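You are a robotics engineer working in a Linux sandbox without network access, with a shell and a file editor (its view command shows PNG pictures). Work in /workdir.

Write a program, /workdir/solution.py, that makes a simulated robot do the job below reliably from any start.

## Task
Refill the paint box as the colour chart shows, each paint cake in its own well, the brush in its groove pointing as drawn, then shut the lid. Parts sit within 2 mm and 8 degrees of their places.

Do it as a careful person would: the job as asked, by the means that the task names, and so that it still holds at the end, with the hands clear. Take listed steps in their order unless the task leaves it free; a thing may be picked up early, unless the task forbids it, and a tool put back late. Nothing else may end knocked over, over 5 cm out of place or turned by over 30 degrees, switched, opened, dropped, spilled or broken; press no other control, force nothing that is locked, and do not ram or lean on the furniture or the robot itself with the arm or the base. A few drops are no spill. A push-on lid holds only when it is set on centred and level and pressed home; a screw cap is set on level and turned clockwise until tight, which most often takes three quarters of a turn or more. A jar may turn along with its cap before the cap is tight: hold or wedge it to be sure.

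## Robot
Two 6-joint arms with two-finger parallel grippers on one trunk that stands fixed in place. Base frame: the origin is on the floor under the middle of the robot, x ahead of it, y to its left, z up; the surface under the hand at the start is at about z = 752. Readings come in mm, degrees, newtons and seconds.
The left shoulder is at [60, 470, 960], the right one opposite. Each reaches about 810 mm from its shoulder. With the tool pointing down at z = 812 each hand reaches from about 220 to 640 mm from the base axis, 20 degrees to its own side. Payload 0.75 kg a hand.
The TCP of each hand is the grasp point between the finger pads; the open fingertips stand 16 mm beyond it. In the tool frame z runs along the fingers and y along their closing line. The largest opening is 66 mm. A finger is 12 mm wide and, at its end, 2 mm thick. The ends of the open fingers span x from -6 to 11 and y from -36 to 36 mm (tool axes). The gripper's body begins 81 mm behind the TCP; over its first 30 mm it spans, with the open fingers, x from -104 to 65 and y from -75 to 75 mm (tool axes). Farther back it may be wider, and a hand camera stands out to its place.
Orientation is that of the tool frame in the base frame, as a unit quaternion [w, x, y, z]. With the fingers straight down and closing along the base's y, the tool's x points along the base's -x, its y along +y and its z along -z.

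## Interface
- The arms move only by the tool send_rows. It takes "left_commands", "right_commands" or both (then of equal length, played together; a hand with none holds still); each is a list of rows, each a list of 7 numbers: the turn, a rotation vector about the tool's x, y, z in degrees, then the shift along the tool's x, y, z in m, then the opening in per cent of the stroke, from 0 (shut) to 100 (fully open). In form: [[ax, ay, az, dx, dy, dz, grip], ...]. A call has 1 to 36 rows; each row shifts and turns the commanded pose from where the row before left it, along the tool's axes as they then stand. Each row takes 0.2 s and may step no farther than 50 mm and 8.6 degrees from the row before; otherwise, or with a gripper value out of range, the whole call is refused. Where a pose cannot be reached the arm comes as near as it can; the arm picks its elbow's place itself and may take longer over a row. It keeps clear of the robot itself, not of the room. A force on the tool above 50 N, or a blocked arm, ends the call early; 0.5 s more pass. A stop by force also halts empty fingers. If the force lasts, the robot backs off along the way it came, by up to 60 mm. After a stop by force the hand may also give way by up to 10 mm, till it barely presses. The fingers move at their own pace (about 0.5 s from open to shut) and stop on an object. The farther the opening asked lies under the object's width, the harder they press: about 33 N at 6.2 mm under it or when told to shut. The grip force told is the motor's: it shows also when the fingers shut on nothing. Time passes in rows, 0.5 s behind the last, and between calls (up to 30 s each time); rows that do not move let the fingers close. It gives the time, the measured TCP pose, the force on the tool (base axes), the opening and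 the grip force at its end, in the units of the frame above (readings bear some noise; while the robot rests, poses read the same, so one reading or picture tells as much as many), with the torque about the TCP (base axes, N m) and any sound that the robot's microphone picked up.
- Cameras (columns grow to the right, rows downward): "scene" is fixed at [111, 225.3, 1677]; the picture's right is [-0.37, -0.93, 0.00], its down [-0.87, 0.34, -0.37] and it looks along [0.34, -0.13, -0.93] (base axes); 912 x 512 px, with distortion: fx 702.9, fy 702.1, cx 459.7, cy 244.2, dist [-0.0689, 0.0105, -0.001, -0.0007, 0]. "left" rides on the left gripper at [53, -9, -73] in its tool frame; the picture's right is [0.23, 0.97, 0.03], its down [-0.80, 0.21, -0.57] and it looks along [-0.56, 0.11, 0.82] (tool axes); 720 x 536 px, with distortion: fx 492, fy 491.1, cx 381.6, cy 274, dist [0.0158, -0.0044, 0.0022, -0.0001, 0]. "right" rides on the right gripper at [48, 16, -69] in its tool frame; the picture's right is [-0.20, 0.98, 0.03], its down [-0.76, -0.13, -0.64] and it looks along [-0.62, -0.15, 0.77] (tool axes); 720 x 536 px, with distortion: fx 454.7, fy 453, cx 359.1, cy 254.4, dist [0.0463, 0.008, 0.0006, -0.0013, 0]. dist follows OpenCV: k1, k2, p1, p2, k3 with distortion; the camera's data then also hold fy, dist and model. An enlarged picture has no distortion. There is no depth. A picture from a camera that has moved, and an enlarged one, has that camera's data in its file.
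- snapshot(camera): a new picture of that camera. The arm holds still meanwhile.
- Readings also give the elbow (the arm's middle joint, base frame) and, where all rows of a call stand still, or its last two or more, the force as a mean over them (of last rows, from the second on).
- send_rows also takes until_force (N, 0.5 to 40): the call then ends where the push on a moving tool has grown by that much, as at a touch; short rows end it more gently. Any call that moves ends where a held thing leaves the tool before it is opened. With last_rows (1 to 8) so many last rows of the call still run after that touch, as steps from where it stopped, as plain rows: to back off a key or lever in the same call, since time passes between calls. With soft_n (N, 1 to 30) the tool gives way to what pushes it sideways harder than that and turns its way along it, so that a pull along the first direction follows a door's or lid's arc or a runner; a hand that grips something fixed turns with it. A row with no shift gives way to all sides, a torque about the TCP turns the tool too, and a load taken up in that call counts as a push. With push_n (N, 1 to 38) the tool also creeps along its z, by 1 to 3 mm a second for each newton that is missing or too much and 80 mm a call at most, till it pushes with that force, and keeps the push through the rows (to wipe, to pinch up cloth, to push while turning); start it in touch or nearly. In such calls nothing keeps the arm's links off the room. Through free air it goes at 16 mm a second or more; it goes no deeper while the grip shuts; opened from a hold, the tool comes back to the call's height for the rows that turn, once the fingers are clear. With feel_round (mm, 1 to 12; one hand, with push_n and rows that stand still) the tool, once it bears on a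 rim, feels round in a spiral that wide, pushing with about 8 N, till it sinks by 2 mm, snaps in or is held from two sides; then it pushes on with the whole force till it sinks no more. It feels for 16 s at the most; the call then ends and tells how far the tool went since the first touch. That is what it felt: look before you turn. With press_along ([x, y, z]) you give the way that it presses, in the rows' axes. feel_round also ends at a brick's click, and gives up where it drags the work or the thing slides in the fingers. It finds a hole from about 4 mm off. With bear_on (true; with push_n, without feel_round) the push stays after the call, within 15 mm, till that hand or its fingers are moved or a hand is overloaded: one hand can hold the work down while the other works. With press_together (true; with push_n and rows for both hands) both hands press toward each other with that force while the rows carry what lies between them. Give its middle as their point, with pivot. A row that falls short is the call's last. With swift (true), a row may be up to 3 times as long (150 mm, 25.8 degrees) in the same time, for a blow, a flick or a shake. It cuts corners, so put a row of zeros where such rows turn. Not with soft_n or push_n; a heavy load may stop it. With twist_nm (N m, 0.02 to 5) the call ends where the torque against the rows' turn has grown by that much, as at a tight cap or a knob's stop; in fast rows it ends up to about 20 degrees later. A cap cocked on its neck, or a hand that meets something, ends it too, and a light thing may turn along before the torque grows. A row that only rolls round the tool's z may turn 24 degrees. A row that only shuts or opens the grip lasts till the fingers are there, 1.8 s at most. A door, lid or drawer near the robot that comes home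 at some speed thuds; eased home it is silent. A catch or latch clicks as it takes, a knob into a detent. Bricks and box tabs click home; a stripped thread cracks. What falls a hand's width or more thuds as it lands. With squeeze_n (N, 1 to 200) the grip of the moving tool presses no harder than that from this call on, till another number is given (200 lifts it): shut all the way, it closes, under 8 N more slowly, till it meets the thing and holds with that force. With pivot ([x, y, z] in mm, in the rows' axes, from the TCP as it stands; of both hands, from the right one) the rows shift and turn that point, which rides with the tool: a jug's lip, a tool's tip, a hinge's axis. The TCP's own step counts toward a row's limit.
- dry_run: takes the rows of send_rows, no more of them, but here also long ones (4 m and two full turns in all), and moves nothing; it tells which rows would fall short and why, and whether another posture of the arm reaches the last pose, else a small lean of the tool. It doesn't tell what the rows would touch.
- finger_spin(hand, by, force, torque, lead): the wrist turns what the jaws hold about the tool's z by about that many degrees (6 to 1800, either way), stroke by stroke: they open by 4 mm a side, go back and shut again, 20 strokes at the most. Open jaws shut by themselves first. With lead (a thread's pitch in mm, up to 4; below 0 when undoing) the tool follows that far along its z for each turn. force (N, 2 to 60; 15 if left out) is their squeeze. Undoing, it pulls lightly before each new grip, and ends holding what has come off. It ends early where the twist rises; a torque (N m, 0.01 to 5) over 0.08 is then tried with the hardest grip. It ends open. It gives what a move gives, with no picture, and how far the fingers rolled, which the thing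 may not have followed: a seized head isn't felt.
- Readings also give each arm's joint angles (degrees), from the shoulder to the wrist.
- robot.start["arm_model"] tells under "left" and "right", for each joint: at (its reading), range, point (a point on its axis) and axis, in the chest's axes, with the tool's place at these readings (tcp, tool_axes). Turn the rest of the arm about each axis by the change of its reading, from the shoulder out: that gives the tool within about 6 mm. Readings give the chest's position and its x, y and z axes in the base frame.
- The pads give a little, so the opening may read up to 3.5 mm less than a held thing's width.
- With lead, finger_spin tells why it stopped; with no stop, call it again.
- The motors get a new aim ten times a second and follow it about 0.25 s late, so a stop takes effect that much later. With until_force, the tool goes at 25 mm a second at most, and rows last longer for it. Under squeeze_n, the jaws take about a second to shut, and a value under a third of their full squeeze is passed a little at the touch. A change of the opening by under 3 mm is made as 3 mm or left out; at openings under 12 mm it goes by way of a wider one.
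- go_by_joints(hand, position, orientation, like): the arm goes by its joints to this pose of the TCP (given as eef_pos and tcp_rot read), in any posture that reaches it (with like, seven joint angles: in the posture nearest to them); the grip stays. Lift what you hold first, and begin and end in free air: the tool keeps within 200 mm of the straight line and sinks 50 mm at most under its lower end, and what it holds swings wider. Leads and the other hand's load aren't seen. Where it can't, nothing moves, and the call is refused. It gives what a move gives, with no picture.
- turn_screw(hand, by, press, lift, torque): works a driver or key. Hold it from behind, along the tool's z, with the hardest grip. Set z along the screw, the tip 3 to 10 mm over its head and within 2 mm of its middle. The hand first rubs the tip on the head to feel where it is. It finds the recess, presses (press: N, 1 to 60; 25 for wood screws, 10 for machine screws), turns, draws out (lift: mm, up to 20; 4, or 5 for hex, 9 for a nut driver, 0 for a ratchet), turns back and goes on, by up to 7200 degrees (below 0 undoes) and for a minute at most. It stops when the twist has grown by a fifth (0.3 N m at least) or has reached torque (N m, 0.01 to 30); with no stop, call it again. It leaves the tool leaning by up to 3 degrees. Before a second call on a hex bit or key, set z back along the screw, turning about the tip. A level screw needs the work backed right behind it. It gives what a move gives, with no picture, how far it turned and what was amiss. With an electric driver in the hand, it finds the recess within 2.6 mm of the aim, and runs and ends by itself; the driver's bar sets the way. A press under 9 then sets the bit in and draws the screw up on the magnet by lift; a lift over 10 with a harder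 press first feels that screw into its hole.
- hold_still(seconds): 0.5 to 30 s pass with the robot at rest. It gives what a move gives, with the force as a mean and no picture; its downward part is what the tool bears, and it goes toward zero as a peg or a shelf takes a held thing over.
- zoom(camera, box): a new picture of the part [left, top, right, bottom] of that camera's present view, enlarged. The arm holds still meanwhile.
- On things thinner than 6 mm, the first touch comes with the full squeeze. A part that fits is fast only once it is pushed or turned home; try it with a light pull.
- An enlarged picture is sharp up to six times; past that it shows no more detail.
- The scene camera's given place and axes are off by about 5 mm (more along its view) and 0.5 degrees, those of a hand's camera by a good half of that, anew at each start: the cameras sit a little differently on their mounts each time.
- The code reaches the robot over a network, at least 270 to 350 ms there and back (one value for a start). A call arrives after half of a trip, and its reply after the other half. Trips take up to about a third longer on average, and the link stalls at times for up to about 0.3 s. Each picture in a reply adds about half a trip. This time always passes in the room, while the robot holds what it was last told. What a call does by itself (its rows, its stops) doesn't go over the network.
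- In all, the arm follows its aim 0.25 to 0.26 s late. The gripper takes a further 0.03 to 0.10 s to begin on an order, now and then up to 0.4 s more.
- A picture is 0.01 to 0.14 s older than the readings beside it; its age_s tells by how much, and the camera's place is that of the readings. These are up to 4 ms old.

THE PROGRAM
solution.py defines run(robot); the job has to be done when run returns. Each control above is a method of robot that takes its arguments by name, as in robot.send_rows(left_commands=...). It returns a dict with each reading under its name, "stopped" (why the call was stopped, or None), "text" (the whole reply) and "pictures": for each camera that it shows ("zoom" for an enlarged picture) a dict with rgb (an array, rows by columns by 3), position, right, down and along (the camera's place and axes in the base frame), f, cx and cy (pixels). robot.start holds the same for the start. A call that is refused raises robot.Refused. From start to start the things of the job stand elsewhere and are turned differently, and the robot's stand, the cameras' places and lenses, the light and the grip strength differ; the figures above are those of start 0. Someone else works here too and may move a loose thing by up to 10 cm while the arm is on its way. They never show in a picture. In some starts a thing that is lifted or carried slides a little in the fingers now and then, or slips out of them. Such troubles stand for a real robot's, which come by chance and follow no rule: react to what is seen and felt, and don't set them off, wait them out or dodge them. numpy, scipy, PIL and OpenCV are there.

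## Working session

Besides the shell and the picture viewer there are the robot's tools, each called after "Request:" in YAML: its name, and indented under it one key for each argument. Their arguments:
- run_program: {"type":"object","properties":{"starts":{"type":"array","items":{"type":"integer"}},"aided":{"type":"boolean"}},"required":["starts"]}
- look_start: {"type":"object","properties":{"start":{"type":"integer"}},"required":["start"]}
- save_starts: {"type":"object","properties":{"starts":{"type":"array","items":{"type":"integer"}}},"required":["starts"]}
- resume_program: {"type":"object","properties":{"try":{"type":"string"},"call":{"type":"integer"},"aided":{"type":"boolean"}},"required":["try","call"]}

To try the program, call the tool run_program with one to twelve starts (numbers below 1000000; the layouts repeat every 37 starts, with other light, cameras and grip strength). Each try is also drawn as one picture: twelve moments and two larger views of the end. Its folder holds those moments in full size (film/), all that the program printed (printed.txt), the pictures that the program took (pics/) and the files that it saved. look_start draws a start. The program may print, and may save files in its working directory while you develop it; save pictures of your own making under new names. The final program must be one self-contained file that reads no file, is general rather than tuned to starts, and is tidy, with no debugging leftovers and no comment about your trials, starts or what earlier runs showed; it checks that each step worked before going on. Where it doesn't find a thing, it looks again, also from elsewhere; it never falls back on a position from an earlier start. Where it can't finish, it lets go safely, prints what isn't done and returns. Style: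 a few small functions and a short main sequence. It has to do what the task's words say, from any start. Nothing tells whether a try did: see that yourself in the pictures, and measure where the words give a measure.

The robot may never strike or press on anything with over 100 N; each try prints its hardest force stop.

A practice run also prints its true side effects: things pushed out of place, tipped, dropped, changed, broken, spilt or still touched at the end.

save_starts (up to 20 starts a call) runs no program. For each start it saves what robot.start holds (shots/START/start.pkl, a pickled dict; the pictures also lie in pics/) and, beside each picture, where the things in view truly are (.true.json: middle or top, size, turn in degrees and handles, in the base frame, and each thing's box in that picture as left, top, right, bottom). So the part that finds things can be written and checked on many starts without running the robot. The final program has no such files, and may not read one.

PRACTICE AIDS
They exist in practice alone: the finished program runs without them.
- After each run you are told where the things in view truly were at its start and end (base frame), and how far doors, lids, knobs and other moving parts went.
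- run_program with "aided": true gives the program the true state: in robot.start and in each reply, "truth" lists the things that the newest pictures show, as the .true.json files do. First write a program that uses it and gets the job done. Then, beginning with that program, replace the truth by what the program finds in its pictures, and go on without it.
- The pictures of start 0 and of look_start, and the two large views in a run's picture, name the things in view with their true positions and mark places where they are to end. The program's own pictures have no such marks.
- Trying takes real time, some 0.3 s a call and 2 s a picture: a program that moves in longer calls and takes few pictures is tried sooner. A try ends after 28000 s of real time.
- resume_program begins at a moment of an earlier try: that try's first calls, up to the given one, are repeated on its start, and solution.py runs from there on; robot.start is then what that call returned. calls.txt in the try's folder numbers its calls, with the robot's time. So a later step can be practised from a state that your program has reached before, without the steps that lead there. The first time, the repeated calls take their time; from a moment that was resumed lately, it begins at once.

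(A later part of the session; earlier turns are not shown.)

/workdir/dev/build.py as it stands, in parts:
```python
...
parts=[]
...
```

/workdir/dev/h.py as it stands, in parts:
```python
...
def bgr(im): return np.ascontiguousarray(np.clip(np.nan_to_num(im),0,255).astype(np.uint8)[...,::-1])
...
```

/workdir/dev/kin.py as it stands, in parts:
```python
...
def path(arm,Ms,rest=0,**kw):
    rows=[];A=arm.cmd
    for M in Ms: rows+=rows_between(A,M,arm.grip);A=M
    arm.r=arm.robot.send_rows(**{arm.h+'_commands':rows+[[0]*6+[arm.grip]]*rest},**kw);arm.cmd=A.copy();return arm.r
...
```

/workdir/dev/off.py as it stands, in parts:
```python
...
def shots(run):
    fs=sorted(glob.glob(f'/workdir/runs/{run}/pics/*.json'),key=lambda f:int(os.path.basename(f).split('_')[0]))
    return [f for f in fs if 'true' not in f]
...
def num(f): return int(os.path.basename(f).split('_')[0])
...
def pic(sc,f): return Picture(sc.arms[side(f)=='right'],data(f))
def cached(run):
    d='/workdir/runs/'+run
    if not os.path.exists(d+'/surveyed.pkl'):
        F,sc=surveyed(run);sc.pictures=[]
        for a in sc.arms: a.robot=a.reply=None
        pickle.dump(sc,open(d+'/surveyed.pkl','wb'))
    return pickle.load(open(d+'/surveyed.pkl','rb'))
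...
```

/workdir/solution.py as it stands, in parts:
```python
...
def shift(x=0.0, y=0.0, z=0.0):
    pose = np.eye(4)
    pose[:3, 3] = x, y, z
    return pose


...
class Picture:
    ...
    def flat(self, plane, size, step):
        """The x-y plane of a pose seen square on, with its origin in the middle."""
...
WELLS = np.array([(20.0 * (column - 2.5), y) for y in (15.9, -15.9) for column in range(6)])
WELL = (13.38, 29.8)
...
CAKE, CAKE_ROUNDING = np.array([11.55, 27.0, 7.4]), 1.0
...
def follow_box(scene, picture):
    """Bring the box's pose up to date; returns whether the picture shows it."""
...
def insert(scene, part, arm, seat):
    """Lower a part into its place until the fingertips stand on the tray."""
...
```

View /workdir/v534.png

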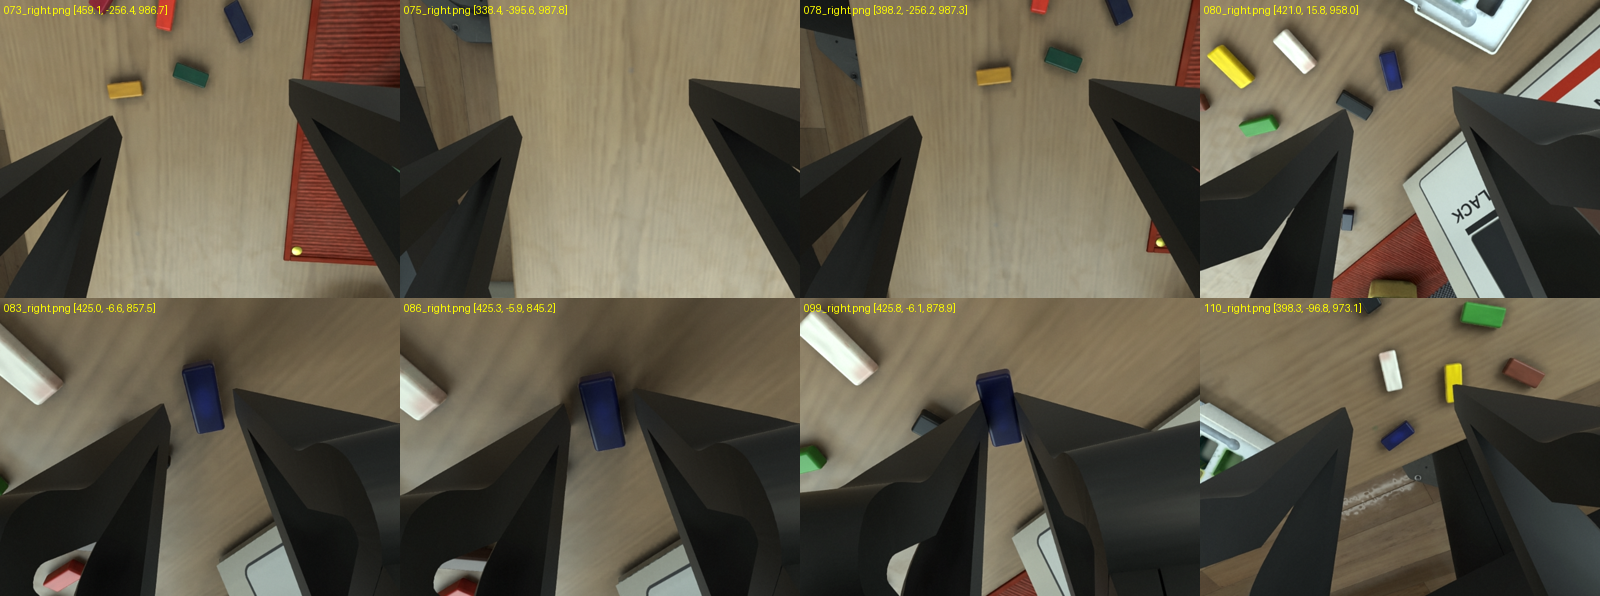

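```bash
cd /workdir && cmp solution.py dev/solution_086.py && cmp solution.py runs/088_start534/solution.py && echo "final file = tested file" && wc -l solution.py; grep -nE "open\(|pickle|truth|imwrite|sys\.|note\(|show\(|time\.sleep" solution.py; grep -n "print(" solution.py; cat runs/08[68]_*/printed.txt | sort | uniq -c
python - <<'E'
import sys;sys.path.insert(0,'dev')
from off import *
for m in(look,see,base): m.note=lambda *a:None
dy=np.array([-.08,.69,.77,1.53,1.01,2.37,-.01,.07,1.17,1.25,1.33,1.15]);x=WELLS[:,0]*.96
k=np.polyfit(x,dy,1);print('common offset %.2f mm, common turn %.2f deg'%(k[1],np.degrees(k[0])),'rest',dy-np.polyval(k,x))
run='088_start531';sc=cached(run);sc.well_colours=np.array([.9*p.colour for p in sc.parts[:12]]);F={num(f):f for f in shots(run)};ims=[]
print('play along the well +-%.2f'%((WELL[1]-CAKE[1])/2*sc.scale))
for n in (806,808):
    p=pic(sc,F[n]);follow_box(sc,p)
    ims.append(bgr(p.flat(sc.box@shift(30*sc.scale,15.9*sc.scale),np.array([64.,40.]),.08)[::-1]*1.6))
cv2.imwrite('v.png',np.hstack(ims))
E
```

```text
final file = tested file
1809 solution.py
1676:        print(f"Trying again: {trouble}")
1790:            print(f"Trying again: {trouble}")
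1808:        print(f"Not done: {trouble}")
      2 Trying again: paint cake 1 is not where it was
      1 Trying again: paint cake 10 was not gripped
      1 Trying again: paint cake 12 is not where it was
      1 Trying again: paint cake 9 is not where it was
      2 Trying again: the paint box has moved
common offset 0.94 mm, common turn 1.01 deg rest [-0.17  0.26  0.00  0.42 -0.43  0.59 -0.10 -0.36  0.40  0.14 -0.11 -0.63]
play along the well +-1.35
```

View /workdir/v.png

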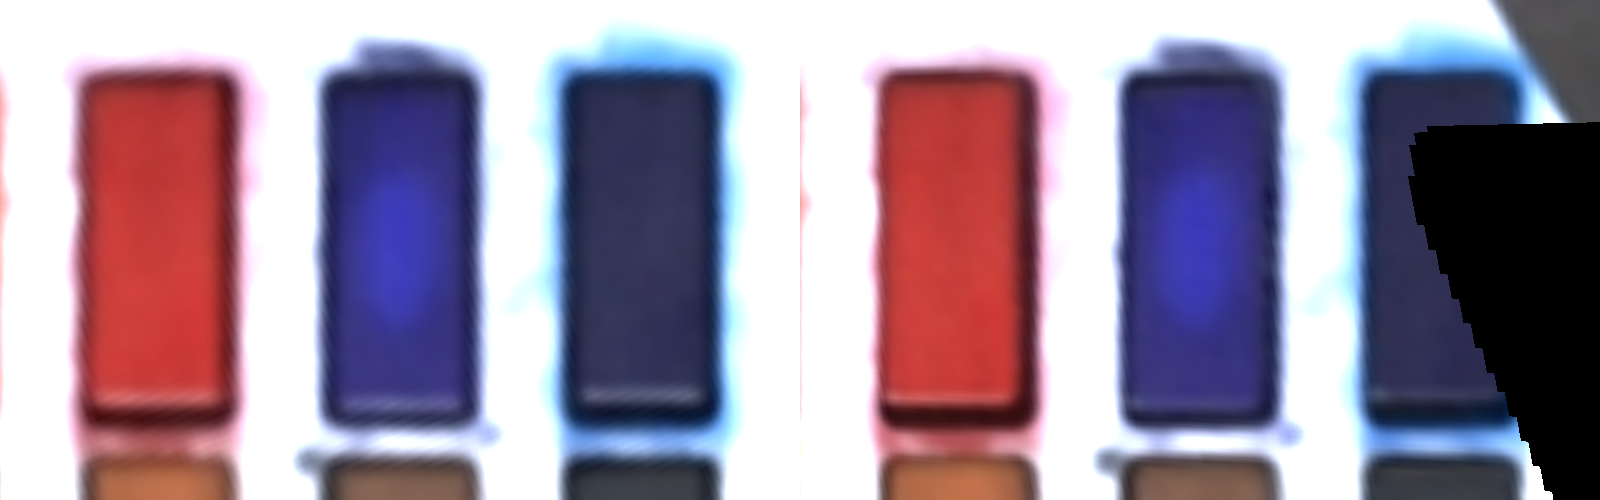

